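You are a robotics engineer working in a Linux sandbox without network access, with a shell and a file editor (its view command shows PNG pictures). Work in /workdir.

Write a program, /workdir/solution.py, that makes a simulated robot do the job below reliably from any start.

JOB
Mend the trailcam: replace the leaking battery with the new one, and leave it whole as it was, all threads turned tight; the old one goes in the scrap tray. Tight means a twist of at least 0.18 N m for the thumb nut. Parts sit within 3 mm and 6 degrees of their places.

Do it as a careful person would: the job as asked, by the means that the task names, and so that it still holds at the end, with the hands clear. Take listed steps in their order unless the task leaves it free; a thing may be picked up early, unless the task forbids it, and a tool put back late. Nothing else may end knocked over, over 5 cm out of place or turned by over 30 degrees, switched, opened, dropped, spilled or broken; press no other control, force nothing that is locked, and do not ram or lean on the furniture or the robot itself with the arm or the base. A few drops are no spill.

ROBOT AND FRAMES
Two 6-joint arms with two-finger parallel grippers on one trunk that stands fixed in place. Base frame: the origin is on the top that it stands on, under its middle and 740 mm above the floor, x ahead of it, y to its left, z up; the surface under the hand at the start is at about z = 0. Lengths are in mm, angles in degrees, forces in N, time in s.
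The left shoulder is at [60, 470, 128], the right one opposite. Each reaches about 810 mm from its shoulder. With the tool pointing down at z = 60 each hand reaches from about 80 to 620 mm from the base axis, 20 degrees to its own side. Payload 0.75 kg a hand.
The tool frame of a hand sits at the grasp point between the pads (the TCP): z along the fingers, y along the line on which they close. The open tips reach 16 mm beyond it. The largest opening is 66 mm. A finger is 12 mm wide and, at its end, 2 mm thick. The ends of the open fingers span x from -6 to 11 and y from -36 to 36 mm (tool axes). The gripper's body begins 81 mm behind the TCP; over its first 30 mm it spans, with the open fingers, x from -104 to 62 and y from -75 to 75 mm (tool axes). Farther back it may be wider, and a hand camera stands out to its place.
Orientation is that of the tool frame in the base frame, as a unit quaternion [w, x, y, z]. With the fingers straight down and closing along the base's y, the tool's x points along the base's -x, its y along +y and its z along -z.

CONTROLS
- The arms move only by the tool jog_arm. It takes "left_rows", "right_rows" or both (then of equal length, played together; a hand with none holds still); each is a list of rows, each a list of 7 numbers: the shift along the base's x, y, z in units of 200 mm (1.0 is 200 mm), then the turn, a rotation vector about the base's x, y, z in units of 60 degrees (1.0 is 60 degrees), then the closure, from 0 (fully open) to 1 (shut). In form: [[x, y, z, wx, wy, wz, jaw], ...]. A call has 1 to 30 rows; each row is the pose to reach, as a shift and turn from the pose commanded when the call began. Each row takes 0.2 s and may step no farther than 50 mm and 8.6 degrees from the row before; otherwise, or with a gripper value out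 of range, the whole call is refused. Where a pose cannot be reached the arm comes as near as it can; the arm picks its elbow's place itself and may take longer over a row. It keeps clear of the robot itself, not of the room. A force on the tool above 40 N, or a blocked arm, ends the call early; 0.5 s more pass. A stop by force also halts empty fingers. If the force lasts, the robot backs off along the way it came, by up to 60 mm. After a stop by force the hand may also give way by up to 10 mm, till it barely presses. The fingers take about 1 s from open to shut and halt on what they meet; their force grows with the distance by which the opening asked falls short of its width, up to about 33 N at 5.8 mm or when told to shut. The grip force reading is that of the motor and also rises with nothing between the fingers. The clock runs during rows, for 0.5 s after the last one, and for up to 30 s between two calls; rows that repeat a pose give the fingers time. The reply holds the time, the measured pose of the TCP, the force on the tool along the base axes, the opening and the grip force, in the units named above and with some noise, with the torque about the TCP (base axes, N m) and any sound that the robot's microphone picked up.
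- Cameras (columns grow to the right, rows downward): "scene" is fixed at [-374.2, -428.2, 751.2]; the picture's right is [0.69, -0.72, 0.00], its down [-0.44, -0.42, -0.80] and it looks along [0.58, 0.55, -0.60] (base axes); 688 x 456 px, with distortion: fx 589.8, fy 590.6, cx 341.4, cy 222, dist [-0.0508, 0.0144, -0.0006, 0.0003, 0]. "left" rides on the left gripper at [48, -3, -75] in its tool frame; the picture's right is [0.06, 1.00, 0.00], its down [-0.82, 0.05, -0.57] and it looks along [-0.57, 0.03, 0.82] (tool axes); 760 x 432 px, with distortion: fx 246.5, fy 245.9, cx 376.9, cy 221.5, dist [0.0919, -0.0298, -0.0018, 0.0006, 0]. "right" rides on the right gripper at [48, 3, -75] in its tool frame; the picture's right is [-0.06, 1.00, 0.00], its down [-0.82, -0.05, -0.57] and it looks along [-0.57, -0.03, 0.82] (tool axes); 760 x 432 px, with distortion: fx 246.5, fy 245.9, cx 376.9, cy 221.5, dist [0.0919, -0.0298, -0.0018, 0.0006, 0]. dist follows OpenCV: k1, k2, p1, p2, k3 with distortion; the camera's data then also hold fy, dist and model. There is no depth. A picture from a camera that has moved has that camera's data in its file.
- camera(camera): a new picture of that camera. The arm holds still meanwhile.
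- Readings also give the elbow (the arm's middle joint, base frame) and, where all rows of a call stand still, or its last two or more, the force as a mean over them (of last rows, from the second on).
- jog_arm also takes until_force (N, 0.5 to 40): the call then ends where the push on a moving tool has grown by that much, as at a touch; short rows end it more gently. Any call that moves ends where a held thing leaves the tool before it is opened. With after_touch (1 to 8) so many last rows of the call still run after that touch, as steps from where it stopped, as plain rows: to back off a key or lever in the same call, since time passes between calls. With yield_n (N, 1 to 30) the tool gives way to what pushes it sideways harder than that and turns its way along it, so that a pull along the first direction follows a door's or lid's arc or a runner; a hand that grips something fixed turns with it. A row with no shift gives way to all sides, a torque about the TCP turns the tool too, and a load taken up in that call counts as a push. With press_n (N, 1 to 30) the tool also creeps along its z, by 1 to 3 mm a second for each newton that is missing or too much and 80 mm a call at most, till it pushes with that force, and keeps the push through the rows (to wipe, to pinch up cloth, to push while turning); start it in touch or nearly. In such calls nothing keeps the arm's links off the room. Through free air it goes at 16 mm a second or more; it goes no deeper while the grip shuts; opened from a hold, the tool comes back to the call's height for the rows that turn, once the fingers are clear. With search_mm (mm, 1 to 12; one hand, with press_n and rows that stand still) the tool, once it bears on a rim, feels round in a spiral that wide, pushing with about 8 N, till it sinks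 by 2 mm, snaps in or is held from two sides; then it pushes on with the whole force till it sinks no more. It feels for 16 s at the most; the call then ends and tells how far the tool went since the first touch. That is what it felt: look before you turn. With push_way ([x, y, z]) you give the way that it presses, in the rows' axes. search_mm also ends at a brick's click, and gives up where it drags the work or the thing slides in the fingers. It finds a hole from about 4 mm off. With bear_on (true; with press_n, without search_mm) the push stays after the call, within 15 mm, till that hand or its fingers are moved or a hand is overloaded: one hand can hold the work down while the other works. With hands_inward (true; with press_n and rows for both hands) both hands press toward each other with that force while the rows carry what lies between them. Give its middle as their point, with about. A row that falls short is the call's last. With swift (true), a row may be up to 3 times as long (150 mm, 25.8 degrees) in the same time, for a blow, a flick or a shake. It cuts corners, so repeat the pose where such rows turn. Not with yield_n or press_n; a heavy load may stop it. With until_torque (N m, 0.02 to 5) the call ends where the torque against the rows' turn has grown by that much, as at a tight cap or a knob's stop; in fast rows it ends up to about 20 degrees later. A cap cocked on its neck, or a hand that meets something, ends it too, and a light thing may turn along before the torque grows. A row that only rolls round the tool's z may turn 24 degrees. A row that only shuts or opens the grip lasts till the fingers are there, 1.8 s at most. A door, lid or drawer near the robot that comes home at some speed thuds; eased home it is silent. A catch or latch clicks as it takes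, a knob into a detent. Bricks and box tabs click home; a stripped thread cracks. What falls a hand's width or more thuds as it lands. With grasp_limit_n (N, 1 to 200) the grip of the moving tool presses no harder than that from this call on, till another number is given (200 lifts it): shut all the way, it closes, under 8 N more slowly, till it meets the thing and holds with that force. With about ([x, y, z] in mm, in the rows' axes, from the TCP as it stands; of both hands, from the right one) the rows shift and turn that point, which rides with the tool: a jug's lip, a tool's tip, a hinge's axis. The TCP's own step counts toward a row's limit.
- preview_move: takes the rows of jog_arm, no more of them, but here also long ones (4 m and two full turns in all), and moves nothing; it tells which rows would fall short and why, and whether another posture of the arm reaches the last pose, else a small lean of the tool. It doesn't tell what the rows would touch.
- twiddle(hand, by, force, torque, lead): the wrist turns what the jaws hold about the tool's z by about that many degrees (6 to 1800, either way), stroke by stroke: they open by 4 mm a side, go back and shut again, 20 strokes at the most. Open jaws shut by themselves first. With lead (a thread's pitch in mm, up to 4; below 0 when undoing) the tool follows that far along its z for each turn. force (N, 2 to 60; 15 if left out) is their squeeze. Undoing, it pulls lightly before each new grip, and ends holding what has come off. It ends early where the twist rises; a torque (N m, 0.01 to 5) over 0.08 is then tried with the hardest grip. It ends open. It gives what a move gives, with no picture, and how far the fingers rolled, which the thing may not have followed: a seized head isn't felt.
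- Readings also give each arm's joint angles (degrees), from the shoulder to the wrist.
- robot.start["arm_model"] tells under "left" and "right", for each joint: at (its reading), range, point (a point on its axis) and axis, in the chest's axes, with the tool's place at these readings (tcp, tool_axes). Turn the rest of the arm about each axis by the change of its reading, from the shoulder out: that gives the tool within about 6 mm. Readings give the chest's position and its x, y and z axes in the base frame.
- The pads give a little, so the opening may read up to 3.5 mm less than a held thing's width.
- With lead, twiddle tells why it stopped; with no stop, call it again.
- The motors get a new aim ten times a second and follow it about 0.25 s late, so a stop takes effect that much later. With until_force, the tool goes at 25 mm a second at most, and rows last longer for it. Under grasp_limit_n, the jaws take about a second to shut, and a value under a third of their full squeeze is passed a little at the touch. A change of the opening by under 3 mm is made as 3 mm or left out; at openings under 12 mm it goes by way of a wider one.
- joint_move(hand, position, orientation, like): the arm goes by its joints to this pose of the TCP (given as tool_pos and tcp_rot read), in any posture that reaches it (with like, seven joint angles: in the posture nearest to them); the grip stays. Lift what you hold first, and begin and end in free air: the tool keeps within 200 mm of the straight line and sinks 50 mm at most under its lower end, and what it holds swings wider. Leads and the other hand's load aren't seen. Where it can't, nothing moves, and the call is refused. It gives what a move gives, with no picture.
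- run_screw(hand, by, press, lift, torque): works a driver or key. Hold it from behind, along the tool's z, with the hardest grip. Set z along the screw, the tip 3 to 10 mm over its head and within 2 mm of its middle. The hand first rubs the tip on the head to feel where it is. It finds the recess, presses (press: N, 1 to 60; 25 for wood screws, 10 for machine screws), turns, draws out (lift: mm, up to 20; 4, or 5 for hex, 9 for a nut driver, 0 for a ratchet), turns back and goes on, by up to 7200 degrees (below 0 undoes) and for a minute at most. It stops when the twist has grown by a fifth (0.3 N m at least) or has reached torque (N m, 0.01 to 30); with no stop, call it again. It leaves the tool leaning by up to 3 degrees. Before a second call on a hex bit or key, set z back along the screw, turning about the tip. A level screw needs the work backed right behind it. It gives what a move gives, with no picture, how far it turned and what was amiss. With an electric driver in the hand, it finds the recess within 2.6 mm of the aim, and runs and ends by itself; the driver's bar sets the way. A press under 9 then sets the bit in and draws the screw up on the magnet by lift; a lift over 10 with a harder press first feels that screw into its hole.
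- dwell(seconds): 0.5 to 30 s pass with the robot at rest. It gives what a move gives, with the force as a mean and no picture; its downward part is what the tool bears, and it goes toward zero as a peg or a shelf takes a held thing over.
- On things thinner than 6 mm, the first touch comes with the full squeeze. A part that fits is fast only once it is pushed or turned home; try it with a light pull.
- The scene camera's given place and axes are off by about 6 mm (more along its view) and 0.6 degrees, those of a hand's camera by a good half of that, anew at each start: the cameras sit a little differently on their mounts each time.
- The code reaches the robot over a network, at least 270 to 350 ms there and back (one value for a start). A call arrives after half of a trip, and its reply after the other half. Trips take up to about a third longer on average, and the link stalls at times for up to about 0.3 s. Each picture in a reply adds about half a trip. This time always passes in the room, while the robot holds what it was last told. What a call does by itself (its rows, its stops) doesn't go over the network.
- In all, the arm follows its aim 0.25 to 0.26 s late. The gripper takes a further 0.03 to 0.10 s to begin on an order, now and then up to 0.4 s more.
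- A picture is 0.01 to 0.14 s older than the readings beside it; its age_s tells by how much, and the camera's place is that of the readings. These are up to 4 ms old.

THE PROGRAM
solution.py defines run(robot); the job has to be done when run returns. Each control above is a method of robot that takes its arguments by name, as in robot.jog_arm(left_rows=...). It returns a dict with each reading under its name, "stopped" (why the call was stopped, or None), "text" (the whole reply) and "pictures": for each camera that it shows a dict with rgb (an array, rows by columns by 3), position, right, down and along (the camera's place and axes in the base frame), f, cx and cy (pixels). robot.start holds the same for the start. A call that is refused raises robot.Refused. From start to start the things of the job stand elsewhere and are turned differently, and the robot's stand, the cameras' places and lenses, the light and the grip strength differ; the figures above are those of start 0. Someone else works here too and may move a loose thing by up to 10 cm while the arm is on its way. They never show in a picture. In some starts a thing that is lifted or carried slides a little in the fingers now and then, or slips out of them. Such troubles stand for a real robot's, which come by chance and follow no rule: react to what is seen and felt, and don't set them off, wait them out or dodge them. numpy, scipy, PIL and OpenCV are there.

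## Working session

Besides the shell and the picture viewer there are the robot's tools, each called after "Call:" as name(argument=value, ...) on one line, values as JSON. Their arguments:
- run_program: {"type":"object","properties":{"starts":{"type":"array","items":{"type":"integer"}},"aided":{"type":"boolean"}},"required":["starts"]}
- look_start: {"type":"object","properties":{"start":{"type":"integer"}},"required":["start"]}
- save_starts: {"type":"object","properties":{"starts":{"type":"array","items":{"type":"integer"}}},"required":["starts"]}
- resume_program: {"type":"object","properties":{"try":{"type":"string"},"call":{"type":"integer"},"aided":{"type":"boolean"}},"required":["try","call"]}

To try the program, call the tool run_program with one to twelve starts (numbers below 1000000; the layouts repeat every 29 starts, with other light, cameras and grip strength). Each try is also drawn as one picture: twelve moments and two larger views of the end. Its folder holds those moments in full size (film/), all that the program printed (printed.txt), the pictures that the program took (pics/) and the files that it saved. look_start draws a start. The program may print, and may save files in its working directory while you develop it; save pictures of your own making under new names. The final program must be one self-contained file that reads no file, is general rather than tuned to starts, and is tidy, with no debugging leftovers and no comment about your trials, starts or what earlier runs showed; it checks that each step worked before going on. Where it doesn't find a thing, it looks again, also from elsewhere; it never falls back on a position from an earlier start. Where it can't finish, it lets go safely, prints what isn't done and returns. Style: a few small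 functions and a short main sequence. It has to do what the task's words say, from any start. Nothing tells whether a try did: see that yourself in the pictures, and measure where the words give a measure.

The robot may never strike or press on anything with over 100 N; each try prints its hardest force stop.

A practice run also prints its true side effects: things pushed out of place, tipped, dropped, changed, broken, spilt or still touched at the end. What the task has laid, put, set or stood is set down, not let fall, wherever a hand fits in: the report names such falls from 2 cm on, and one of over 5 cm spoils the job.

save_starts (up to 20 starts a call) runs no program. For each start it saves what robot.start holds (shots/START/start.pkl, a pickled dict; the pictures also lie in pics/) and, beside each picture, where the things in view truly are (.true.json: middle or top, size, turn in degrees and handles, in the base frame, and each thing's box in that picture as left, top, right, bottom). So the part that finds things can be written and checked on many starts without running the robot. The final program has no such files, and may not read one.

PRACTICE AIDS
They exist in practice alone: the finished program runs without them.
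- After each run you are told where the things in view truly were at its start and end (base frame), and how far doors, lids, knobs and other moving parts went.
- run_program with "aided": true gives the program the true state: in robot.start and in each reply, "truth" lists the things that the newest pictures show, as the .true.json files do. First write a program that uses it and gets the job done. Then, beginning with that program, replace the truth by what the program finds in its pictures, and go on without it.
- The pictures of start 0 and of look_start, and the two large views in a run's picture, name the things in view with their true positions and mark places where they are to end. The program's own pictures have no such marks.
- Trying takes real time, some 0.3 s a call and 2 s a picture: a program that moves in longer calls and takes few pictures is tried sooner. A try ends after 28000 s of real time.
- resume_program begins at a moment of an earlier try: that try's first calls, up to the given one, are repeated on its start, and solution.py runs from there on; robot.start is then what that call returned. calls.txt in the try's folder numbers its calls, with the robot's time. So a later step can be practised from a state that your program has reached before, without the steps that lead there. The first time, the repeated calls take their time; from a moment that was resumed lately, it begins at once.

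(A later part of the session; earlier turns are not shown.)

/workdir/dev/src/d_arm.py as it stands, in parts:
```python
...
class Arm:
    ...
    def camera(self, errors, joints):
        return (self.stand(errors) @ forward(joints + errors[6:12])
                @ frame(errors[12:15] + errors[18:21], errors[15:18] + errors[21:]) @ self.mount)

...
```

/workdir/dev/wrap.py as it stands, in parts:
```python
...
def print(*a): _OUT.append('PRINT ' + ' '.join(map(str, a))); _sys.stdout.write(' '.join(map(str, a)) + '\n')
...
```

```bash
cd /workdir; cp -r dev/src dev/old/v6; ls runs | tail -30; grep -n "insert\|check_hold\|lower left\|feel\|PRINT" runs/033_start116/out.txt | sed -n 1,140p | cut -c1-220
```

```text
025_start101
025_start102
025_start103
025_start104
025_start105
025_start106
025_start107
025_start108
025_start109
025_start110
025_start111
026_start111
027_start110
028_start110
029_start111
030_start111
031_start111
032_start111
033_start112
033_start113
033_start114
033_start115
033_start116
033_start117
033_start118
033_start119
033_start120
033_start121
033_start122
033_start123
264:      # lower left -0.8
385:144 remove/set_down/check_hold/look PICTURE right
389:      # check_hold thumb nut [ 0.23  0.14 -0.98] [-0.1  -0.09 -0.  ]
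404:      # lower left 0.3
552:238 remove/set_down/check_hold/look PICTURE right
556:      # check_hold thumb nut [ 0.2   0.24 -2.73] [-0.1  -0.41  0.18]
569:      # lower left 0.2
603:262 remove/set_down/check_hold/look PICTURE right
607:      # check_hold cover [-1.61  0.03  0.47] [ 0.11  0.33 -0.18]
620:      # lower left 0.5
660:289 remove/set_down/check_hold/look PICTURE right
664:      # check_hold contact bar [-0.74 -0.06  0.63] [ 0.06  0.5  -0.14]
679:      # lower left 2.5
717:316 scrap/hand_over/set_down/check_hold/look PICTURE right
721:      # check_hold leaking battery [-0.05 -0.07  0.18] [ 0.04  0.24 -0.14]
740:      # lower left 0.5
787:348 scrap/hand_over/pick_up/check_hold/look PICTURE left
791:      # check_hold leaking battery [-0.27 -0.36  0.37] [-0.34  0.05 -0.2 ]
808:355 scrap/set_down/check_hold/look PICTURE left
812:      # check_hold leaking battery [-0.27 -0.36  0.37] [-0.34  0.05 -0.2 ]
825:      # lower left 0.0
872:384 fit/take/pick_up/check_hold/look PICTURE right
876:      # check_hold new battery [-7.46 -0.03 -0.07] [ 0.11 15.03 -0.1 ]
884:389 take/hand_over/set_down/check_hold/look PICTURE right
888:      # check_hold new battery [-7.46 -0.03 -0.07] [ 0.11 15.03 -0.1 ]
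903:      # lower left 0.4
940:414 take/hand_over/pick_up/check_hold/look PICTURE right
944:      # check_hold new battery [-1.72  0.35 -0.35] [0.3  1.02 0.03]
945:415 fit/insert/travel/move t=882.1 r p=[177.8, -305.5, 236.8] j7=1.9 F=[0.5, 0.8, 0.6] Tz=-0.01 gap=24.6/32.2 
947:416 fit/insert/travel/move t=886.2 r p=[132.8, -30.1, 237.7] j7=-10.8 F=[1.0, 2.2, 1.0] Tz=0.0 gap=24.6/31.7 
949:417 fit/insert/travel/move t=888.0 r p=[135.6, -28.5, 200.7] j7=-11.0 F=[-0.5, -5.1, -6.2] Tz=0.01 gap=24.6/32.2 
951:418 fit/insert/check_hold/look PICTURE right
955:      # check_hold new battery [-1.66  0.13 -0.44] [0.3  1.06 0.02]
956:419 fit/insert/settle/move t=890.2 r p=[132.6, -28.1, 194.6] j7=-10.9 F=[-0.4, -2.0, -0.7] Tz=0.05 gap=24.6/31.9 
958:420 fit/insert/settle/move t=891.9 r p=[134.1, -28.6, 194.5] j7=-11.0 F=[0.7, 3.0, 0.9] Tz=0.02 gap=24.6/32.0 
960:421 fit/insert/settle/move t=893.6 r p=[133.8, -29.2, 194.1] j7=-11.0 F=[0.3, 4.8, 1.7] Tz=0.0 gap=24.6/31.7 
962:422 fit/insert/settle/move t=895.2 r p=[134.2, -28.8, 194.1] j7=-11.0 F=[0.0, -4.6, -3.5] Tz=-0.04 gap=24.6/32.0 
965:423 fit/insert/lower/move t=897.1 r p=[134.2, -29.4, 190.6] j7=-11.0 F=[-1.0, -6.8, -5.6] Tz=-0.04 gap=24.6/32.4 
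967:424 fit/insert/lower/move t=899.2 r p=[134.3, -28.4, 188.5] j7=-11.0 F=[-0.2, -3.8, -3.7] Tz=-0.04 gap=24.6/32.4 
969:425 fit/insert/lower/move t=901.3 r p=[134.1, -28.9, 186.6] j7=-11.0 F=[-0.1, 0.0, -0.2] Tz=0.01 gap=24.6/31.5 
971:426 fit/insert/lower/move t=903.3 r p=[134.7, -28.2, 183.5] j7=-11.1 F=[0.6, 1.2, 0.1] Tz=-0.01 gap=24.6/32.2 
973:427 fit/insert/lower/move t=905.3 r p=[134.3, -29.2, 176.6] j7=-10.7 F=[0.6, 1.4, -2.5] Tz=-0.03 gap=24.5/32.2 
975:428 fit/insert/lower/move t=907.3 r p=[134.4, -28.2, 172.0] j7=-11.0 F=[-0.2, -1.9, -1.9] Tz=0.04 gap=24.5/32.1 
977:429 fit/insert/lower/move t=909.4 r p=[134.0, -30.1, 166.6] j7=-10.7 F=[-2.1, -6.7, -4.1] Tz=-0.03 gap=24.5/32.2 
979:430 fit/insert/lower/move t=911.4 r p=[134.3, -27.9, 165.1] j7=-11.2 F=[1.5, 10.3, 9.3] Tz=0.0 gap=24.5/31.8 
981:431 fit/insert/lower/move t=913.4 r p=[134.4, -27.5, 164.8] j7=-10.9 F=[0.4, 6.7, 9.9] Tz=0.02 gap=24.5/32.6 
983:      # lower left 25.6
984:432 fit/insert/move t=915.2 r p=[135.4, -26.0, 169.7] j7=-10.9 F=[0.1, 4.8, 3.4] Tz=-0.01 gap=24.5/32.1 
986:433 fit/insert/settle/move t=916.9 r p=[134.4, -28.0, 166.4] j7=-11.2 F=[0.1, -2.1, -3.4] Tz=-0.05 gap=24.5/31.8 
988:434 fit/insert/settle/move t=918.5 r p=[134.5, -27.9, 166.7] j7=-11.2 F=[1.0, 5.3, 0.0] Tz=0.05 gap=24.5/32.4 
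990:435 fit/insert/settle/move t=920.2 r p=[132.6, -27.7, 165.7] j7=-10.9 F=[-0.2, 2.1, -3.3] Tz=-0.04 gap=24.5/32.2 
992:436 fit/insert/settle/move t=921.9 r p=[134.4, -27.8, 166.4] j7=-10.9 F=[2.2, 7.6, 0.4] Tz=0.06 gap=24.5/32.1 
994:437 fit/insert/settle/move t=923.5 r p=[132.6, -26.4, 168.0] j7=-11.0 F=[1.0, 5.2, 0.1] Tz=-0.02 gap=24.5/32.3 
996:438 fit/insert/settle/move t=925.1 r p=[132.9, -27.5, 169.9] j7=-10.5 F=[-1.6, -9.3, -5.5] Tz=0.0 gap=24.5/31.9 
998:439 fit/insert/settle/move t=926.8 r p=[134.8, -28.1, 167.6] j7=-11.2 F=[-0.5, -5.7, -5.3] Tz=-0.02 gap=24.5/31.9 
1000:440 fit/insert/settle/move t=928.5 r p=[133.5, -27.6, 168.2] j7=-10.9 F=[-0.7, -2.7, -2.0] Tz=0.01 gap=24.5/32.0 
1003:441 fit/insert/lower/move t=930.5 r p=[133.2, -27.5, 165.8] j7=-11.1 F=[-1.0, -6.1, -5.6] Tz=0.04 gap=24.5/31.4 
1005:442 fit/insert/lower/move t=932.7 r p=[133.8, -27.3, 164.7] j7=-11.3 F=[-0.2, -2.5, -2.3] Tz=-0.01 gap=24.5/31.9 
1007:443 fit/insert/lower/move t=934.7 r p=[133.5, -26.2, 164.2] j7=-11.2 F=[-0.1, -2.8, -1.6] Tz=0.03 gap=24.5/31.6 
1009:444 fit/insert/lower/move t=936.7 r p=[133.5, -26.2, 164.1] j7=-11.2 F=[2.9, 10.7, 8.5] Tz=0.02 gap=24.5/31.9 
1011:      # lower left 24.8
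1012:445 fit/insert/move t=938.6 r p=[133.6, -25.9, 167.2] j7=-11.2 F=[0.8, 3.8, -1.5] Tz=-0.03 gap=24.5/32.3 
1014:446 fit/insert/settle/move t=940.3 r p=[134.5, -28.0, 166.9] j7=-11.3 F=[0.5, 1.2, -1.5] Tz=-0.08 gap=24.5/32.1 
1016:447 fit/insert/settle/move t=941.9 r p=[134.5, -28.2, 167.0] j7=-11.3 F=[2.0, 2.2, -1.5] Tz=-0.01 gap=24.5/32.5 
1018:448 fit/insert/settle/move t=943.5 r p=[134.5, -28.3, 167.0] j7=-11.3 F=[0.8, 8.4, 0.1] Tz=-0.04 gap=24.5/31.5 
1021:449 fit/insert/lower/move t=945.6 r p=[134.5, -28.6, 164.2] j7=-11.3 F=[-0.5, 1.2, -0.6] Tz=0.05 gap=24.5/32.1 
1023:450 fit/insert/lower/move t=947.6 r p=[134.5, -27.3, 163.7] j7=-11.0 F=[-0.3, -3.1, -2.8] Tz=-0.02 gap=24.5/32.1 
1025:451 fit/insert/lower/move t=949.7 r p=[134.4, -27.8, 163.8] j7=-11.0 F=[-1.6, -5.3, -3.5] Tz=-0.05 gap=24.5/32.1 
1027:      # lower left 24.6
1028:452 fit/insert/move t=951.6 r p=[134.9, -25.9, 170.1] j7=-11.0 F=[1.3, 2.4, 1.2] Tz=-0.01 gap=24.5/32.2 
1030:453 fit/insert/settle/move t=953.2 r p=[132.7, -27.8, 167.5] j7=-11.0 F=[-1.1, -4.1, -3.4] Tz=0.0 gap=24.5/31.6 
1032:454 fit/insert/settle/move t=954.9 r p=[132.6, -27.9, 167.6] j7=-10.7 F=[-1.6, -3.4, -4.9] Tz=-0.04 gap=24.5/32.2 
1034:455 fit/insert/settle/move t=956.5 r p=[132.6, -27.9, 167.8] j7=-10.7 F=[1.2, 3.4, -0.5] Tz=0.02 gap=24.5/31.7 
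1036:456 fit/insert/settle/move t=958.1 r p=[132.6, -27.9, 167.9] j7=-10.7 F=[1.3, 5.4, 0.5] Tz=0.02 gap=24.5/32.0 
1038:457 fit/insert/settle/move t=959.8 r p=[132.8, -27.9, 167.0] j7=-11.1 F=[1.3, 10.3, 1.6] Tz=0.04 gap=24.5/31.9 
1040:458 fit/insert/settle/move t=961.4 r p=[132.8, -28.0, 167.0] j7=-10.8 F=[0.7, 5.7, -0.7] Tz=-0.02 gap=24.5/32.0 
1042:459 fit/insert/settle/move t=963.0 r p=[132.5, -28.1, 167.1] j7=-10.8 F=[0.4, 4.0, -3.6] Tz=-0.04 gap=24.5/32.5 
1044:460 fit/insert/settle/move t=964.7 r p=[132.0, -28.5, 167.7] j7=-11.3 F=[-0.8, 1.8, -3.1] Tz=0.04 gap=24.5/32.3 
1047:461 fit/insert/lower/move t=966.8 r p=[133.5, -28.5, 164.4] j7=-11.1 F=[-1.6, -3.2, -5.7] Tz=-0.05 gap=24.5/31.5 
1049:462 fit/insert/lower/move t=968.8 r p=[133.2, -28.7, 164.0] j7=-11.1 F=[1.0, 8.4, 1.0] Tz=-0.05 gap=24.5/31.8 
1051:463 fit/insert/lower/move t=970.8 r p=[133.2, -28.5, 163.9] j7=-11.0 F=[0.4, 10.2, 9.8] Tz=-0.02 gap=24.5/32.3 
1053:      # lower left 24.7
1054:464 fit/insert/move t=972.6 r p=[133.1, -28.9, 165.8] j7=-11.1 F=[0.4, 7.9, 0.6] Tz=-0.03 gap=24.5/31.5 
1056:465 fit/insert/settle/move t=974.3 r p=[136.9, -27.7, 167.5] j7=-11.0 F=[1.5, 8.5, 2.1] Tz=0.03 gap=24.5/32.0 
1058:466 fit/insert/settle/move t=975.9 r p=[135.6, -26.7, 167.3] j7=-11.4 F=[0.4, 4.1, 0.9] Tz=-0.05 gap=24.5/32.1 
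1060:467 fit/insert/settle/move t=977.6 r p=[135.4, -27.4, 165.7] j7=-11.1 F=[1.0, 7.4, 0.3] Tz=-0.04 gap=24.5/32.0 
1062:468 fit/insert/settle/move t=979.2 r p=[135.0, -28.0, 166.0] j7=-11.4 F=[0.3, -0.5, -1.2] Tz=-0.01 gap=24.5/32.0 
1064:469 fit/insert/settle/move t=980.8 r p=[133.8, -26.5, 167.3] j7=-11.2 F=[1.6, 8.0, 2.3] Tz=0.01 gap=24.5/31.7 
1066:470 fit/insert/settle/move t=982.5 r p=[134.2, -26.6, 167.1] j7=-11.2 F=[1.6, 3.5, 0.1] Tz=0.02 gap=24.5/31.8 
1069:471 fit/insert/lower/move t=984.5 r p=[134.4, -27.9, 163.5] j7=-11.2 F=[-1.2, -6.2, -4.2] Tz=0.0 gap=24.5/31.8 
1071:472 fit/insert/lower/move t=986.5 r p=[134.9, -26.4, 162.9] j7=-11.2 F=[-2.0, -8.6, -3.2] Tz=-0.03 gap=24.5/32.1 
1073:473 fit/insert/lower/move t=988.5 r p=[135.0, -25.4, 162.0] j7=-11.2 F=[0.1, 6.0, 2.3] Tz=-0.01 gap=24.5/32.1 
1075:474 fit/insert/lower/move t=990.6 r p=[135.0, -26.2, 162.2] j7=-11.2 F=[-1.5, -5.4, 0.5] Tz=-0.03 gap=24.5/31.9 
1077:      # lower left 23.0
1078:475 fit/insert/move t=992.4 r p=[135.4, -25.0, 167.2] j7=-11.2 F=[1.6, 9.1, 2.4] Tz=0.0 gap=24.5/32.1 
1080:476 fit/insert/settle/move t=994.1 r p=[135.3, -26.8, 165.8] j7=-11.3 F=[0.4, 6.3, 1.8] Tz=0.01 gap=24.5/31.8 
1082:477 fit/insert/settle/move t=995.7 r p=[135.3, -26.8, 165.8] j7=-11.3 F=[0.7, 2.5, -0.2] Tz=-0.02 gap=24.5/31.9 
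1084:478 fit/insert/settle/move t=997.4 r p=[135.2, -27.4, 166.5] j7=-11.1 F=[0.5, 2.6, -2.7] Tz=0.02 gap=24.5/32.1 
1086:479 fit/insert/settle/move t=999.1 r p=[135.3, -27.3, 165.5] j7=-11.6 F=[0.4, 5.0, -0.8] Tz=0.04 gap=24.5/31.9 
1088:480 fit/insert/settle/move t=1000.7 r p=[135.4, -27.3, 165.6] j7=-11.3 F=[1.9, 6.7, 0.9] Tz=0.0 gap=24.5/31.7 
1090:481 fit/insert/settle/move t=1002.3 r p=[135.3, -27.3, 165.7] j7=-11.1 F=[-1.7, -2.5, -4.3] Tz=-0.03 gap=24.5/32.0 
1092:482 fit/insert/settle/move t=1004.0 r p=[134.7, -27.4, 167.5] j7=-11.1 F=[-0.5, -4.0, -3.6] Tz=-0.01 gap=24.5/32.0 
1094:483 fit/insert/settle/move t=1005.7 r p=[135.0, -27.2, 166.7] j7=-11.3 F=[-2.9, -8.6, -5.6] Tz=-0.03 gap=24.5/31.9 
1097:484 fit/insert/lower/move t=1007.7 r p=[135.3, -27.1, 164.2] j7=-11.2 F=[-1.2, -5.3, -4.3] Tz=-0.04 gap=24.5/31.8 
1099:485 fit/insert/lower/move t=1009.8 r p=[135.0, -27.0, 162.6] j7=-11.3 F=[-2.1, -4.9, -5.4] Tz=-0.06 gap=24.5/32.3 
1101:486 fit/insert/lower/move t=1011.8 r p=[135.0, -27.1, 162.7] j7=-11.3 F=[-1.3, -6.9, -4.9] Tz=-0.01 gap=24.5/31.8 
1103:487 fit/insert/lower/move t=1013.8 r p=[135.0, -26.8, 162.3] j7=-11.3 F=[-0.9, 1.5, 5.4] Tz=0.02 gap=24.5/31.3 
1105:      # lower left 23.1
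1106:488 fit/insert/move t=1015.7 r p=[135.6, -26.7, 166.2] j7=-11.3 F=[1.2, 6.3, 2.3] Tz=0.03 gap=24.5/31.9 
1108:489 fit/insert/settle/move t=1017.3 r p=[133.4, -27.0, 167.1] j7=-11.1 F=[-1.4, -5.6, -3.5] Tz=-0.01 gap=24.5/31.9 
1110:490 fit/insert/settle/move t=1018.9 r p=[133.0, -26.8, 164.3] j7=-11.0 F=[-1.3, 1.8, -1.6] Tz=-0.03 gap=24.5/32.2 
1113:491 fit/insert/lower/move t=1021.0 r p=[132.9, -26.5, 162.2] j7=-10.8 F=[-0.1, 0.3, -2.3] Tz=0.0 gap=24.5/32.4 
1115:492 fit/insert/lower/move t=1023.0 r p=[133.0, -26.3, 162.1] j7=-11.0 F=[0.4, 4.0, 2.9] Tz=0.02 gap=24.5/32.0 
1117:493 fit/insert/lower/move t=1025.1 r p=[132.9, -26.4, 162.1] j7=-11.0 F=[-1.8, -6.0, -2.3] Tz=-0.03 gap=24.5/32.1 
1119:      # lower left 22.9
1120:494 fit/insert/move t=1026.9 r p=[133.1, -26.7, 165.2] j7=-11.1 F=[1.4, 5.7, 0.7] Tz=0.03 gap=24.5/32.1 
1122:495 fit/insert/settle/move t=1028.5 r p=[132.8, -28.2, 166.9] j7=-11.2 F=[-1.2, -3.7, -4.4] Tz=-0.01 gap=24.5/31.8 
1124:496 fit/insert/settle/move t=1030.2 r p=[132.9, -28.2, 165.4] j7=-11.2 F=[-1.1, 4.8, -1.5] Tz=0.03 gap=24.5/31.7 
1126:497 fit/insert/settle/move t=1031.8 r p=[132.9, -28.6, 165.7] j7=-11.1 F=[-2.0, -3.4, -6.4] Tz=0.03 gap=24.5/31.9 
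1128:498 fit/insert/settle/move t=1033.5 r p=[132.9, -29.5, 165.5] j7=-10.8 F=[2.3, 13.9, 3.1] Tz=0.05 gap=24.5/32.0 
1130:499 fit/insert/settle/move t=1035.1 r p=[134.8, -29.2, 165.9] j7=-10.9 F=[1.1, 8.5, 1.6] Tz=0.02 gap=24.5/32.4 
1133:500 fit/insert/lower/move t=1037.2 r p=[134.3, -29.3, 163.7] j7=-11.0 F=[-1.7, -4.1, -4.4] Tz=0.0 gap=24.5/31.9 
1135:501 fit/insert/lower/move t=1039.4 r p=[134.2, -28.5, 163.4] j7=-11.2 F=[0.9, 6.3, 2.3] Tz=0.06 gap=24.5/32.2 
1137:502 fit/insert/lower/move t=1041.4 r p=[134.4, -28.4, 162.6] j7=-11.1 F=[-2.1, -7.1, -1.4] Tz=-0.03 gap=24.5/32.1 
1139:503 fit/insert/lower/move t=1043.4 r p=[134.2, -27.5, 162.4] j7=-11.1 F=[-0.2, 5.2, 7.8] Tz=0.02 gap=24.5/32.2 
1141:      # lower left 23.2
1142:504 fit/insert/move t=1045.3 r p=[135.5, -28.0, 165.7] j7=-11.3 F=[1.5, 8.9, 3.0] Tz=0.04 gap=24.5/31.7 
1144:505 fit/insert/settle/move t=1046.9 r p=[135.7, -27.8, 165.8] j7=-11.2 F=[0.8, 11.3, 3.1] Tz=-0.01 gap=24.5/31.9 
1146:506 fit/insert/settle/move t=1048.5 r p=[135.6, -27.9, 165.8] j7=-11.3 F=[-1.3, -4.3, -5.0] Tz=-0.03 gap=24.5/31.9 
1148:507 fit/insert/settle/move t=1050.2 r p=[135.3, -28.2, 166.6] j7=-11.2 F=[-1.0, 0.7, -0.9] Tz=-0.01 gap=24.5/31.7 
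1150:508 fit/insert/settle/move t=1051.8 r p=[135.5, -27.9, 165.4] j7=-11.2 F=[1.6, 8.4, 0.9] Tz=0.0 gap=24.5/32.0 
1152:509 fit/insert/settle/move t=1053.5 r p=[135.3, -28.0, 165.5] j7=-11.3 F=[0.4, 5.3, -1.5] Tz=-0.03 gap=24.5/32.2 
1155:510 fit/insert/lower/move t=1055.5 r p=[135.1, -28.0, 162.5] j7=-11.3 F=[0.1, 4.1, -2.3] Tz=0.01 gap=24.5/32.0 
1157:511 fit/insert/lower/move t=1057.5 r p=[135.1, -27.5, 162.1] j7=-11.2 F=[-0.2, 2.7, -1.1] Tz=-0.03 gap=24.5/31.5 
1159:512 fit/insert/lower/move t=1059.6 r p=[135.2, -27.5, 162.1] j7=-11.3 F=[1.2, 9.8, 4.8] Tz=0.03 gap=24.5/32.2 
1161:      # lower left 22.9
1162:513 fit/insert/move t=1061.4 r p=[135.0, -27.5, 164.5] j7=-11.4 F=[2.0, 13.0, 3.5] Tz=-0.02 gap=24.5/32.4 
1164:514 fit/insert/settle/move t=1063.1 r p=[134.4, -30.5, 166.2] j7=-11.3 F=[-2.1, -4.7, -3.9] Tz=0.02 gap=24.5/31.9 
1166:515 fit/insert/settle/move t=1064.7 r p=[134.0, -30.1, 164.7] j7=-11.1 F=[-1.3, -4.3, -3.4] Tz=-0.04 gap=24.5/31.2 
1168:516 fit/insert/settle/move t=1066.3 r p=[135.1, -30.1, 164.8] j7=-11.2 F=[0.5, 5.1, 2.5] Tz=0.01 gap=24.5/32.1 
```

```bash
cd /workdir/dev; cat lefts.py plan.py see.py
```

```text
import glob,re,sys
for d in sorted(glob.glob('/workdir/runs/'+sys.argv[1])):
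    L=open(d+'/out.txt').read().split('\n'); o={'set_down':[],'insert':[],'feel':[],'touch':[]}; tag=''
    for l in L:
        if l[:1].isdigit(): tag=l.split()[1]
        if '# lower' in l:
            for k in o:
                if k in tag: o[k].append(l.split()[-1]); break
    print(d[-11:],' | '.join(k+' '+' '.join(v) for k,v in o.items() if v),'| tw',*[l.split()[3] for l in L if '# tighten' in l])
from see import *
import time
class R: start={}
def mk(d):
    k=pickle.load(open(d+'/bench.pkl','rb')); b=Bench(R); b.bare=k['bare'].copy()
    b.trailcam.pose,b.tray.pose,b.new_cell.pose=k['cam'],k['tray'],k['cell']
    for a in b.arms: a.errors=k['err'][a.side]
    b.arms.sort(key=lambda arm: norm((arm.shoulder-k['cam'])[:2,3]))
    if b.arms[0].side=='right': b.bare=k['bare2'].copy()
    return b,k
def lean(g): return round(np.degrees(np.arccos(min(1,-g[2,2]))))
def get(b,p,pose):
    ob=b.obstacles(p)
    for a in sorted(b.arms,key=lambda a: not a.reaches(a.facing(apply(pose,Z*(p.grip_height+65)),0))):
        q,g=best_grip(a,p,pose,inv(p.grip),ob,any_way=True)
        if q is not None: return a,q,g
    return None,None,None
def draw(b,extra,name):
    im=cv2.cvtColor(np.uint8(b.free_squares(None)).reshape(GRID.shape[:2])*170,8)
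    for t,c in((b.trailcam,(0,120,0)),(b.tray,(255,0,0)),(b.cover,(0,255,0)),(b.bar,(255,140,0)),(b.new_cell,(0,80,255)),*[(n,(255,0,255)) for n in b.nuts]):
        im[(distance(t,t.pose,SQUARES)<0).reshape(GRID.shape[:2])]=c
    for p,c in extra: im[(norm((SQUARES-p)[:,:2])<6).reshape(GRID.shape[:2])]=c
    im=cv2.resize(np.ascontiguousarray(im[60:,:120].transpose(1,0,2)[::-1,::-1]),None,fx=1.7,fy=1.7,interpolation=0)
    cv2.putText(im,name,(280,20),0,.6,(255,255,0),2); return im
if __name__=='__main__':
  ims=[]; rng=np.random.default_rng(0); tot={}
  for d in sorted(glob.glob('/workdir/runs/01[567]_start*')):
    b,k=mk(d); arm=b.arms[0]; o=[d[-2:]]; t0=time.time(); ex=[]
    for p in (*b.nuts,b.cover,b.bar):
        p.rise=None; arm.load,arm.hold=p,inv(p.grip)
        try: q=b.free_spot(arm,arm)
        except Failed: q=upright(600,-700); o.append('NOPLACE')
        b.note_place(p,q); arm.load=None; o.append(f'{q[:2,3].astype(int)}')
    t1=time.time()-t0; c=b.cells[1]; c.rise=None; arm.load,arm.hold=c,inv(c.grip)
    q,g=best_grip(arm,c,b.tray.pose,arm.hold,b.obstacles(b.tray))
    o.append('tray '+('%.0f'%hand_room(g,46,b.obstacles(b.tray)) if q is not None else f'relay {b.free_spot(*b.arms)[:2,3]}')); arm.load=None
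    bad=[]
    for p in (b.tray,b.new_cell,b.bar,b.cover,*b.nuts):
        n=f=0; ob=b.obstacles(p); free=b.free_squares(p); p0=p.pose
        for i in range(int(sys.argv[1])+1):
            an=rng.uniform(0,7); q=frame(np.array([np.cos(an),np.sin(an),0])*rng.uniform(60,100)*(i>0))@p0
            if i and(distance(p,q,ob).min()<15 or not free[norm(SQUARES-q[:3,3]).argmin()] or distance(p,q,apply(b.trailcam.pose,BODY[0].samples[:,0])).min()<5): continue
            n+=1; p.pose=q
            if p is b.tray:
                ok=False
                for a in b.arms: a.load,a.hold=c,inv(c.grip); ok|=best_grip(a,c,q,a.hold,ob)[0] is not None; a.load=None
            else:
                a,qq,g=get(b,p,q); ok=a is not None; s=''
                if ok and (a is not arm or lean(g)):
                    a.load,a.hold=p,inv(g)@qq; keep=b.bare.copy()
                    if a is not arm: b.bare|=k['bare2']
                    try: s=b.free_spot(a,arm)[:3,3]; ex+=[(s,(0,255,255))]*(i==0)
                    except Failed: ok=False; s='NOSPOT'; bad.append('nospot')
                    a.load=None; b.bare=keep
                if i==0 and p is b.new_cell: o.append(f'cell {a and a.side} lean {a and lean(g)} room {a and hand_room(g,46,ob):.0f} {s}')
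            if not ok: f+=1; ex.append((q[:3,3],(255,255,0)))
        p.pose=p0; tot[p.name]=tot.get(p.name,0)+np.array([f,n])
        if f: bad.append(f'{p.name} {f}/{n}')
    print(*o,bad,'%.1fs'%t1,flush=True); ims.append(draw(b,ex,d[-2:]))
  print(tot); sheet(ims,5)
"""see.py RUN [n n n | tag=regex] [crop=l,t,r,b] [s=scale] [c=cols] [masks] [raw]"""
import sys,re,glob,pickle
exec(''.join(open(f).read() for f in sorted(glob.glob('/workdir/dev/src/*.py'))))
from PIL import Image
np.set_printoptions(precision=2,suppress=True,linewidth=200)
def load(run):
    d=glob.glob(f'/workdir/runs/{run}')[0]; LOG,FITS,CAL=pickle.load(open(d+'/log.pkl','rb')); cal={c[0]:c for c in CAL}; out={}; last=None
    for n,tag,name,kw,r in LOG:
        if name=='camera': out[n]=dict(n=n,tag=tag,pic=r['pictures'][kw['camera']],fits=[f for f in FITS if f[0]==n],cal=cal.get(n),truth=r.get('truth'),last=last)
        else: last=r
    return out
def view(e):
    p=dict(e['pic']); p['rgb']=cv2.imdecode(p['rgb'],1); v=View(p); v.raw=p['rgb']; v.n=e['n']
    if e['cal']:
        v.joints=backward(inv(frame((60,470 if e['cal'][1]=='left' else -470,128)))@v.pose@inv(MOUNTS[e['cal'][1]]))
        v.pose=e['cal'][5]; v.clear=np.unpackbits(e['cal'][6])[:v.clear.size].reshape(v.clear.shape)
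    return v
def maskim(v):
    im=np.full(v.raw.shape,200,np.uint8)
    for k,c in(('table',(230,200,60)),('green',(0,160,0)),('red',(255,0,0)),('grey',(0,0,0))): im[v.colours[k]>0]=c
    im[v.clear==0]//=2; return im
def tile(v,pts=(),s=1,crop=(0,0,760,432),text='',img=None):
    l,t,r,b=crop; img=((v.raw/255)**.75*255).astype(np.uint8) if img is None else img
    im=cv2.resize(img[t:b,l:r],None,fx=s,fy=s,interpolation=cv2.INTER_CUBIC)
    for u in pts:
        u=np.round((u-(l,t)+.5)*s-1).astype(int)
        if 0<=u[0]<im.shape[1] and 0<=u[1]<im.shape[0]: im[u[1]:u[1]+2,u[0]:u[0]+2]=(0,255,255)
    cv2.putText(im,text,(3,14),0,.45,(0,0,0),3); cv2.putText(im,text,(3,14),0,.45,(255,255,255),1); return im
def sheet(ims,cols,name='a'):
    ims=list(ims)
    while len(ims)%cols: ims.append(ims[0]*0)
    Image.fromarray(np.vstack([np.hstack(ims[i:i+cols]) for i in range(0,len(ims),cols)])).save(f'/workdir/pics/{name}.png')
if __name__=='__main__':
    o=dict(a.split('=',1) for a in sys.argv[2:] if '=' in a); ims=[]
    for run in sys.argv[1].split(','):
      E=load(run); ns=[int(a) for a in sys.argv[2:] if a.isdigit()]+[n for n in E if 'tag' in o and re.search(o['tag'],E[n]['tag'])]
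      crop=tuple(map(int,o.get('crop','0,0,760,432').split(','))); s=float(o.get('s',1))
      for n in ns[:int(o.get('max',99))]:
        e=E[n]; v=view(e); f=max(e['fits'],key=lambda f:f[1]) if e['fits'] and 'best' in sys.argv else e['fits'][-1] if e['fits'] else None
        ims.append(tile(v,f[2] if f and 'raw' not in sys.argv else (),s,crop,f"{run[9:]}:{n} {e['tag'][-24:]} "+('%.2f'%f[1] if f else '')))
        if 'masks' in sys.argv: ims.append(tile(v,(),s,crop,'',maskim(v)))
    sheet(ims,int(o.get('c',2)),o.get('o','a'))
```

```bash
cd /workdir/dev; python3 lefts.py '0[23][35]_*' | sed 's/set_down[^|]*|//' | cut -c1-330; for d in ../runs/0[23][35]_*; do echo -n "${d: -12}: "; grep -A4 "insert/check_hold" $d/out.txt | grep "# check_hold" | sed 's/ *# check_hold //' | tr -s ' ' | grep -v nut | tr '\n' ';'; echo; done | cut -c1-260
```

```text
/023_start0  insert 4.1 1.1 0.1 5.1 5.6 | feel -1.0 -1.2 -1.2 -0.2 0.1 | tw 0.32 0.32
/023_start1  insert 6.4 1.0 0.4 4.6 5.1 | feel 0.2 0.1 0.3 1.0 1.4 | tw 0.32 0.30
023_start16  insert 6.2 1.1 0.3 4.4 10.7 5.1 5.2 | feel -0.3 -0.3 -0.4 3.0 0.6 0.7 | tw 0.34 0.29 0.33
/023_start2  insert 7.0 1.2 0.1 9.7 3.8 4.7 | feel -0.0 -0.0 -0.2 0.6 0.6 | tw 0.29 0.29
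023_start22  insert 6.5 1.6 0.5 10.4 4.3 10.7 4.6 | feel 0.3 0.2 0.3 0.7 1.4 | tw 0.30 0.31
023_start23  insert 6.7 18.4 18.3 0.4 0.1 3.8 4.5 | feel -0.3 -0.7 -0.3 0.3 0.5 | tw 0.32 0.35
023_start24  insert 7.3 0.9 0.8 4.4 4.9 | feel -0.2 -0.2 -0.2 0.6 0.5 | tw 0.30 0.36
023_start25  insert 10.8 3.1 2.3 2.3 2.2 5.7 6.5 6.1 6.3 6.3 | feel 1.8 2.0 1.9 2.8 2.4 2.7 2.5 | tw 0.29 0.30 0.32 0.33 0.30
/023_start3  insert 6.4 0.8 0.3 4.9 11.2 5.4 | feel -0.3 -0.2 -0.3 0.5 0.7 | tw 0.31 0.30
/023_start4  insert 7.2 1.3 0.5 4.6 5.5 | feel 0.1 0.1 -0.4 0.7 1.0 | tw 0.30 0.30
/023_start5  insert 6.5 3.4 -0.1 4.8 5.0 | feel -0.5 -0.4 -0.6 0.0 0.4 | tw 0.29 0.30
/023_start7  insert 6.8 0.8 4.0 4.3 -0.1 4.3 4.5 | feel -0.4 -0.3 -0.3 0.5 0.5 | tw 0.30 0.33
25_start100  insert 5.9 0.4 0.0 5.4 4.6 | feel 0.3 0.1 0.1 0.8 1.0 | touch -0.6 | tw 0.29 0.33
25_start101  insert 7.3 1.4 0.7 4.6 4.8 | feel 0.1 0.2 -0.2 1.2 1.0 | touch 0.4 | tw 0.30 0.29
25_start102  insert 5.2 2.7 0.2 4.6 4.5 | feel 0.2 0.2 0.0 0.8 0.9 | touch -0.4 | tw 0.30 0.32
25_start103  insert 5.7 19.3 19.3 1.2 0.2 4.2 4.9 | feel 0.5 0.2 0.2 1.0 1.2 | touch -0.1 | tw 0.33 0.30
25_start104  insert 4.5 1.1 23.6 11.4 7.3 11.6 7.4 9.7 7.3 7.4 7.1 7.2 10.7 7.1 6.8 10.9 6.7 10.8 10.8 10.6 10.6 8.8 4.5 4.2 0.4 5.2 5.1 | feel -0.1 -0.3 -0.0 0.7 0.7 | touch 0.1 | tw 0.30 0.29
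25_start105  insert 6.1 1.1 0.5 5.0 5.2 | feel 0.4 0.1 0.1 0.9 0.8 | touch -0.5 | tw 0.29 0.29
25_start106  insert 6.2 18.8 18.6 0.5 0.0 4.6 5.1 | feel 0.2 0.1 -0.0 1.1 1.2 | touch -0.6 | tw 0.29 0.35
25_start107  insert 5.4 1.0 3.7 2.1 10.8 4.5 4.4 | feel 0.1 0.1 0.1 1.1 0.8 | touch -0.0 | tw 0.29 0.30
25_start108  insert 5.9 1.5 0.6 4.5 4.9 | feel -0.0 -0.0 -0.2 0.7 0.8 | touch 0.4 | tw 0.35 0.29
25_start109  insert 5.9 0.5 0.5 4.6 5.0 | feel -0.1 0.1 -0.1 0.8 0.7 | touch -0.3 | tw 0.29 0.31
25_start110  feel 16.3 | touch -0.5 | tw
25_start111  feel -12.6 | touch -0.1 | tw
33_start112  insert 6.4 | feel -0.0 | touch 0.1 | tw
33_start113  insert 2.0 19.6 19.6 1.4 0.8 4.5 4.8 | feel -0.0 -0.1 -0.2 0.8 0.8 | touch 0.7 | tw 0.29 0.36
33_start114  insert 5.7 1.3 0.5 4.5 4.6 | feel 0.1 0.3 0.1 0.9 0.9 | touch 0.1 | tw 0.31 0.30
33_start115  insert 8.9 0.9 16.4 16.0 3.5 3.5 3.4 5.4 3.3 3.1 3.3 5.4 3.0 3.2 5.3 2.8 2.9 6.9 6.6 6.7 2.6 2.5 16.2 4.1 4.0 4.1 5.9 4.0 3.7 3.8 3.8 -0.4 4.5 4.9 | feel 0.0 0.0 -0.2 0.6 1.0 | touch -0.1 | tw 0.30 0.30
33_start116  insert 25.6 24.8 24.6 24.7 23.0 23.1 22.9 23.2 22.9 23.7 20.9 21.1 22.1 19.2 6.7 2.3 6.0 5.5 5.3 | feel 0.5 5.0 4.4 4.7 4.3 3.5 | touch -0.8 | tw
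33_start117  insert 2.3 0.5 4.1 0.1 4.1 4.5 | feel 0.2 0.2 0.4 0.9 0.8 | touch -0.3 | tw 0.29 0.32
33_start118  insert 5.8 18.8 0.4 4.2 0.2 10.4 4.2 4.8 | feel 0.4 0.5 0.4 0.9 1.0 | touch -0.3 | tw 0.32 0.33
33_start119  insert 2.6 1.0 -0.1 5.0 5.0 | feel 0.5 0.1 0.0 1.0 1.0 | touch -0.5 | tw 0.30 0.32
33_start120  insert 6.4 0.9 0.5 4.7 11.0 5.0 | feel 0.3 0.2 0.2 0.7 1.1 | touch -0.1 | tw 0.36 0.35
33_start121  insert 6.3 0.6 0.5 4.8 4.7 | feel 0.1 0.2 0.1 0.9 1.0 | touch -0.2 | tw 0.30 0.34
33_start122  insert 7.3 1.1 0.5 4.6 5.1 | feel -0.0 -0.1 0.1 0.9 1.0 | touch -0.0 | tw 0.30 0.31
33_start123  insert 7.2 19.8 19.8 19.5 19.5 19.3 1.2 0.4 5.1 4.8 | feel 0.3 0.3 0.2 1.0 1.0 | touch 0.2 | tw 0.29 0.32
s/023_start0: new battery [-0.19 0.03 -1.53] [0.21 0.91 0.26];contact bar [0.09 0.07 0.45] [ 0.26 -0.14 -0.11];cover [ 0.27 0.1 -0.45] [-0.3 0.58 -0.15];
s/023_start1: new battery [ 0.34 0.59 -0.77] [ 0.5 0.16 -0.14];contact bar [-0.43 0.4 0.06] [-0.24 -0.18 0.05];cover [-2. 0.18 -0.93] [ 0.11 1.09 -0.1 ];
/023_start16: new battery [ 0.2 0.45 -0.51] [ 0.31 0.82 -0.2 ];cover [-0.31 0.01 -0.67] [-0.51 -0.37 0.01];
s/023_start2: new battery [ 1.32 -0.11 0.43] [ 0.18 0.78 -0.02];contact bar [-0.21 -0.15 0.38] [-0.14 -0.61 0.14];cover [-0.49 -0.37 0.13] [-0.08 -0.46 0.12];
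/023_start22: new battery [-0.17 0.32 -0.48] [ 0.28 0.42 -0.01];cover [-0.67 0.01 -0.16] [-0.03 -0.53 -0.35];
/023_start23: new battery [-0.03 0.22 0.36] [0.42 0.51 0.1 ];contact bar [-1.33 -0.01 0.04] [ 0.09 -0.65 -0.05];cover [-0.49 -0.06 0.43] [-0.02 -0.35 -0.27];
/023_start24: new battery [-1.83 0.02 0.62] [ 0.1 0.79 -0.14];contact bar [-0.82 -0.04 1.3 ] [ 0.03 -0.03 0.05];cover [-2. -0.27 0.53] [-0.51 -0.42 0.02];
/023_start25: new battery [-0.11 -0.03 2.42] [ 0.25 -0.23 -0.13];contact bar [-1.77 -0.1 -5.08] [ 0.34 -3.18 0.22];cover [-0.78 -0.24 0.27] [ 0.03 -0.17 -0.16];
s/023_start3: new battery [-0.12 0.11 -0.15] [ 0.06 0.53 -0.05];contact bar [-0.08 0.04 -1.18] [ 0.13 -1.32 0.04];cover [-1.55 -0.01 -1.73] [ 0.31 -0.01 0.08];
s/023_start4: new battery [-0.74 0.23 0.54] [ 0.02 0.61 -0.13];contact bar [0.11 0.14 0.93] [ 0.17 -1.19 -0.26];cover [-1.02 -0.02 -0.07] [-0.19 -0.82 -0.2 ];
s/023_start5: new battery [0.16 0.49 0.29] [ 0.67 0.46 -0.01];contact bar [-0.34 0.16 0.43] [ 0.11 -0.71 0.11];cover [-0.6 -0.04 -5.62] [-0.05 -1.28 -0.04];
s/023_start7: new battery [-0.42 0.11 0.61] [ 0.04 0.35 -0.06];contact bar [-1.31 0. 0.77] [ 0.27 -0.11 0.3 ];cover [-0.67 -0.13 0.25] [-0.25 -0.72 -0.02];
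025_start100: new battery [-0.17 0.14 -0.53] [0.07 0.4 0.13];contact bar [-0.97 0.01 0.81] [ 0.32 -0.54 -0.19];cover [-1.23 -0.05 0.22] [ 0.01 0.21 -0.2 ];
025_start101: new battery [-0.36 0.13 0.77] [ 0.04 0.8 -0.23];contact bar [ 0.79 0.14 -0.65] [-0.02 -0.17 -0.01];cover [-1.17 -0.03 0.06] [-0.06 -1.04 -0.13];
025_start102: new battery [-1.19 0.47 -1.32] [0.28 1.12 0.05];contact bar [ 0.86 0.41 -0.82] [ 0.22 -0.28 0.01];cover [-1.16 0.33 -7.77] [ 0.16 -0.91 -0.03];
025_start103: new battery [ 0.92 0.14 -0.99] [ 0.3 0.08 -0.06];contact bar [-0.11 0.22 -0.04] [ 0.22 -0.41 -0.15];cover [-1.22 -0.17 -7.96] [-0.29 -1.96 -0.15];
025_start104: new battery [-0.9 -0.02 -1.73] [ 0.04 1.39 -0.08];contact bar [0.04 0.1 0.26] [0.29 0.15 0.06];cover [-0.71 -0.16 -1.43] [-0.16 0.56 -0.16];cover [-1.13 -0.13 0.13] [-0.03 -0.53 0.3 ];
025_start105: new battery [ 0.54 0.06 -0.45] [-0.02 0.46 -0.01];contact bar [-0.66 0.29 -0.02] [0.35 0.45 0.17];cover [-1.57 -0.01 0.2 ] [-0.33 -0.98 -0.32];
025_start106: new battery [-0.35 -0.04 -0.29] [-0.18 0.71 -0.02];contact bar [-1.34 0.05 0.19] [-0.12 0.5 0.02];cover [-1.68 -0.12 -0.01] [-0.02 0.21 0.11];
025_start107: new battery [-3.84 0.12 -1.1 ] [ 0.13 2.03 -0.23];contact bar [-1.96 -0.05 -0.36] [0.05 0.18 0.11];cover [-3.36 0.02 -0.75] [ 0.11 0.23 -0.4 ];
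025_start108: new battery [ 0.43 0.1 -0.75] [ 0.34 -0.32 0.06];contact bar [ 0.39 0.03 -0.4 ] [ 0.08 -0.58 0.05];cover [-0.73 -0.04 -0.61] [ 0.28 0.04 -0.01];
025_start109: new battery [ 0.69 0.05 -0.25] [-0.03 0.36 0.18];contact bar [0.26 0.05 0.58] [-0.04 0.11 -0.13];cover [-1.15 -0.07 -0.4 ] [-0.09 -0.73 -0.14];
025_start110: 
025_start111: 
033_start112: new battery [-1.57 0.26 0.06] [ 0.16 0.86 -0.01];
033_start113: new battery [-1.76 1.38 -9.98] [1.1 2.33 0.07];contact bar [-1.31 0.12 -0.1 ] [ 0.04 -0.13 0.11];cover [ 0.44 0.19 -0.76] [ 0.56 -0.39 0.25];
033_start114: new battery [ 0.35 -0.11 -0.68] [ 0.06 0.31 -0.06];contact bar [-0.04 -0.05 0.76] [-0.28 -0.27 0.11];cover [-2.06 -0.22 0.75] [-0.01 0.15 -0.03];
033_start115: new battery [-1.63 -0.02 2.45] [0.07 0.9 0.03];contact bar [ 0.37 -0.08 0.11] [ 0.21 -0.13 0.34];cover [-0.88 -0.27 -6. ] [ 0.02 -2.43 0.27];cover [-1.65 -0.32 0.16] [-0.23 -0.88 0.39];
033_start116: new battery [-1.66 0.13 -0.44] [0.3 1.06 0.02];contact bar [-0.91 -0.03 -0.18] [ 0.11 0.25 -0.32];contact bar [-0.28 0.67 -3.82] [ 0.12 0.3 -0.87];contact bar [-1.03 0.43 -1.29] [-0.22 2.38 -0.27];contact bar [-1.29 0.81 -2.5 ] [ 0.09 1.12 -0.2 ]
033_start117: new battery [ 0.18 -0.28 -13.77] [-0.17 2.2 -0.09];contact bar [-1.08 -0.03 -0.11] [-0.43 -0.21 -0.04];cover [-0.1 -0.23 -8.03] [-0.12 -2.77 -0.27];
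033_start118: new battery [ 0.51 0.44 -1.32] [ 0.39 0.3 -0.14];contact bar [ 0.01 0.3 -0.38] [ 0.32 -0.19 0.14];cover [-0.93 0.23 -0.5 ] [ 0.26 -0.58 -0.11];
033_start119: new battery [-0.45 0.15 -4.07] [ 0.28 1.5 -0.05];contact bar [-0.59 0.03 0.08] [ 0.34 -0.57 0.1 ];cover [-1.24 -0.04 0.3 ] [ 0.02 -0.35 -0.02];
033_start120: new battery [-0.81 0.27 -0.15] [0.02 0.6 0.09];contact bar [-0.93 0.26 -0.74] [ 0.11 -0.72 0.02];cover [-2.11 0.08 -1.13] [-0.18 -0.95 0.08];
033_start121: new battery [-0.58 0.3 -0.22] [ 0.41 0.2 -0.07];contact bar [-1.44 0.08 0.64] [ 0.25 -0.68 -0.05];cover [-1.45 -0.11 -0.02] [-0.28 -0.05 0.09];
033_start122: new battery [-1.62 -0.04 0.78] [ 0. 0.76 -0.13];contact bar [-0.72 0.04 -0.34] [ 0.31 -0.04 0.08];cover [-1.75 -0.08 -0.37] [ 0.14 -1.02 -0.11];
033_start123: new battery [-1.36 0.14 0.47] [ 0.21 1.16 -0.08];contact bar [ 0.59 0.18 -3.03] [ 0.14 -2.11 -0.17];cover [-0.56 -0.15 -5.45] [ 0.03 -1.88 -0.13];
```

```bash
cd /workdir; sed -n '431,433p' runs/033_start116/calls.txt | cut -c1-200; cat > solution.py <<'EOF'
def run(robot):
    r = robot.camera(camera='right')
    print(r['right_tool_pos'] if 'right_tool_pos' in r else robot.start['right_tool_pos'])
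    for t in r.get('truth') or []: print({k: v for k, v in t.items() if k not in ('box', 'handles')})
    r = robot.camera(camera='scene')
    raise RuntimeError('probe only')
EOF
```

```text
431 913.4 s jog_arm
432 915.2 s jog_arm
433 916.9 s jog_arm
```

Call:
resume_program(try="033_start116", call=431, aided=true)

```text
start 116: the program crashed; ended at 914 s after 2 calls; force stops 0; side effects: cam cell new is still touched; picture: runs/034_start116/film.png
truly, at the start (base frame, mm): new battery middle [149.0, -170.0, 25.0], turned -37.0 degrees; top cover middle [140.0, -30.0, 145.0], turned -90.0 degrees; thumb nut middle [140.0, 26.0, 174.0], turned -90.0 degrees; thumb nut middle [140.0, -86.0, 174.0], turned -90.0 degrees; leaflet middle [450.0, 368.0, 133.0], turned -103.0 degrees
truly, at the end (base frame, mm): battery middle [140.0, 0.0, 122.0], turned -90.0 degrees; battery middle [140.0, -60.0, 122.0], turned -90.0 degrees; new battery middle [140.0, -30.0, 149.0], turned 145.0 degrees; contact bar middle [366.0, -205.0, 6.0], turned -121.0 degrees; top cover middle [60.0, -237.0, 20.0], turned -30.0 degrees; thumb nut middle [238.0, -222.0, 9.0], turned -29.0 degrees; thumb nut middle [312.0, -132.0, 9.0], turned -28.0 degrees; leaking battery middle [110.0, 154.0, 29.0], turned -143.0 degrees; scrap tray middle [108.0, 153.0, 13.0], turned -53.0 degrees; leaflet middle [450.0, 368.0, 133.0], turned -103.0 degrees
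[134.6, -27.4, 164.9]
{'name': 'battery', 'centre': [140.0, 0.0, 122.0], 'size': [26.0, 26.0, 50.0], 'yaw': -90.0, 'tilt': 180, 'foot_top_z': [97.0, 147.0]}
{'name': 'battery', 'centre': [140.0, -60.0, 122.0], 'size': [26.0, 26.0, 50.0], 'yaw': -90.0, 'tilt': 180, 'foot_top_z': [97.0, 147.0]}
{'name': 'new battery', 'centre': [140.0, -30.0, 149.0], 'size': [26.0, 26.0, 50.0], 'yaw': 145.0, 'tilt': 6, 'foot_top_z': [122.0, 175.0]}
{'name': 'top cover', 'centre': [60.0, -237.0, 20.0], 'size': [136.0, 52.0, 40.0], 'yaw': -30.0, 'tilt': 0, 'foot_top_z': [0.0, 40.0]}
{'name': 'thumb nut', 'centre': [238.0, -222.0, 9.0], 'size': [27.0, 27.0, 18.0], 'yaw': -29.0, 'tilt': 0, 'foot_top_z': [0.0, 18.0]}
{'name': 'thumb nut', 'centre': [312.0, -132.0, 9.0], 'size': [27.0, 27.0, 18.0], 'yaw': -28.0, 'tilt': 0, 'foot_top_z': [0.0, 18.0]}
{'name': 'leaking battery', 'centre': [110.0, 154.0, 29.0], 'size': [26.0, 26.0, 50.0], 'yaw': -143.0, 'tilt': 0, 'foot_top_z': [4.0, 54.0]}
{'name': 'scrap tray', 'centre': [108.0, 153.0, 13.0], 'size': [110.0, 85.0, 25.0], 'yaw': -53.0, 'tilt': 0, 'foot_top_z': [0.0, 25.0]}
{'name': 'leaflet', 'centre': [450.0, 368.0, 133.0], 'size': [420.0, 193.0, 265.0], 'yaw': -103.0, 'tilt': 0, 'foot_top_z': [0.0, 265.0]}
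Traceback (most recent call last):
  File "solution.py", line 6, in run
    raise RuntimeError('probe only')
RuntimeError: probe only
```

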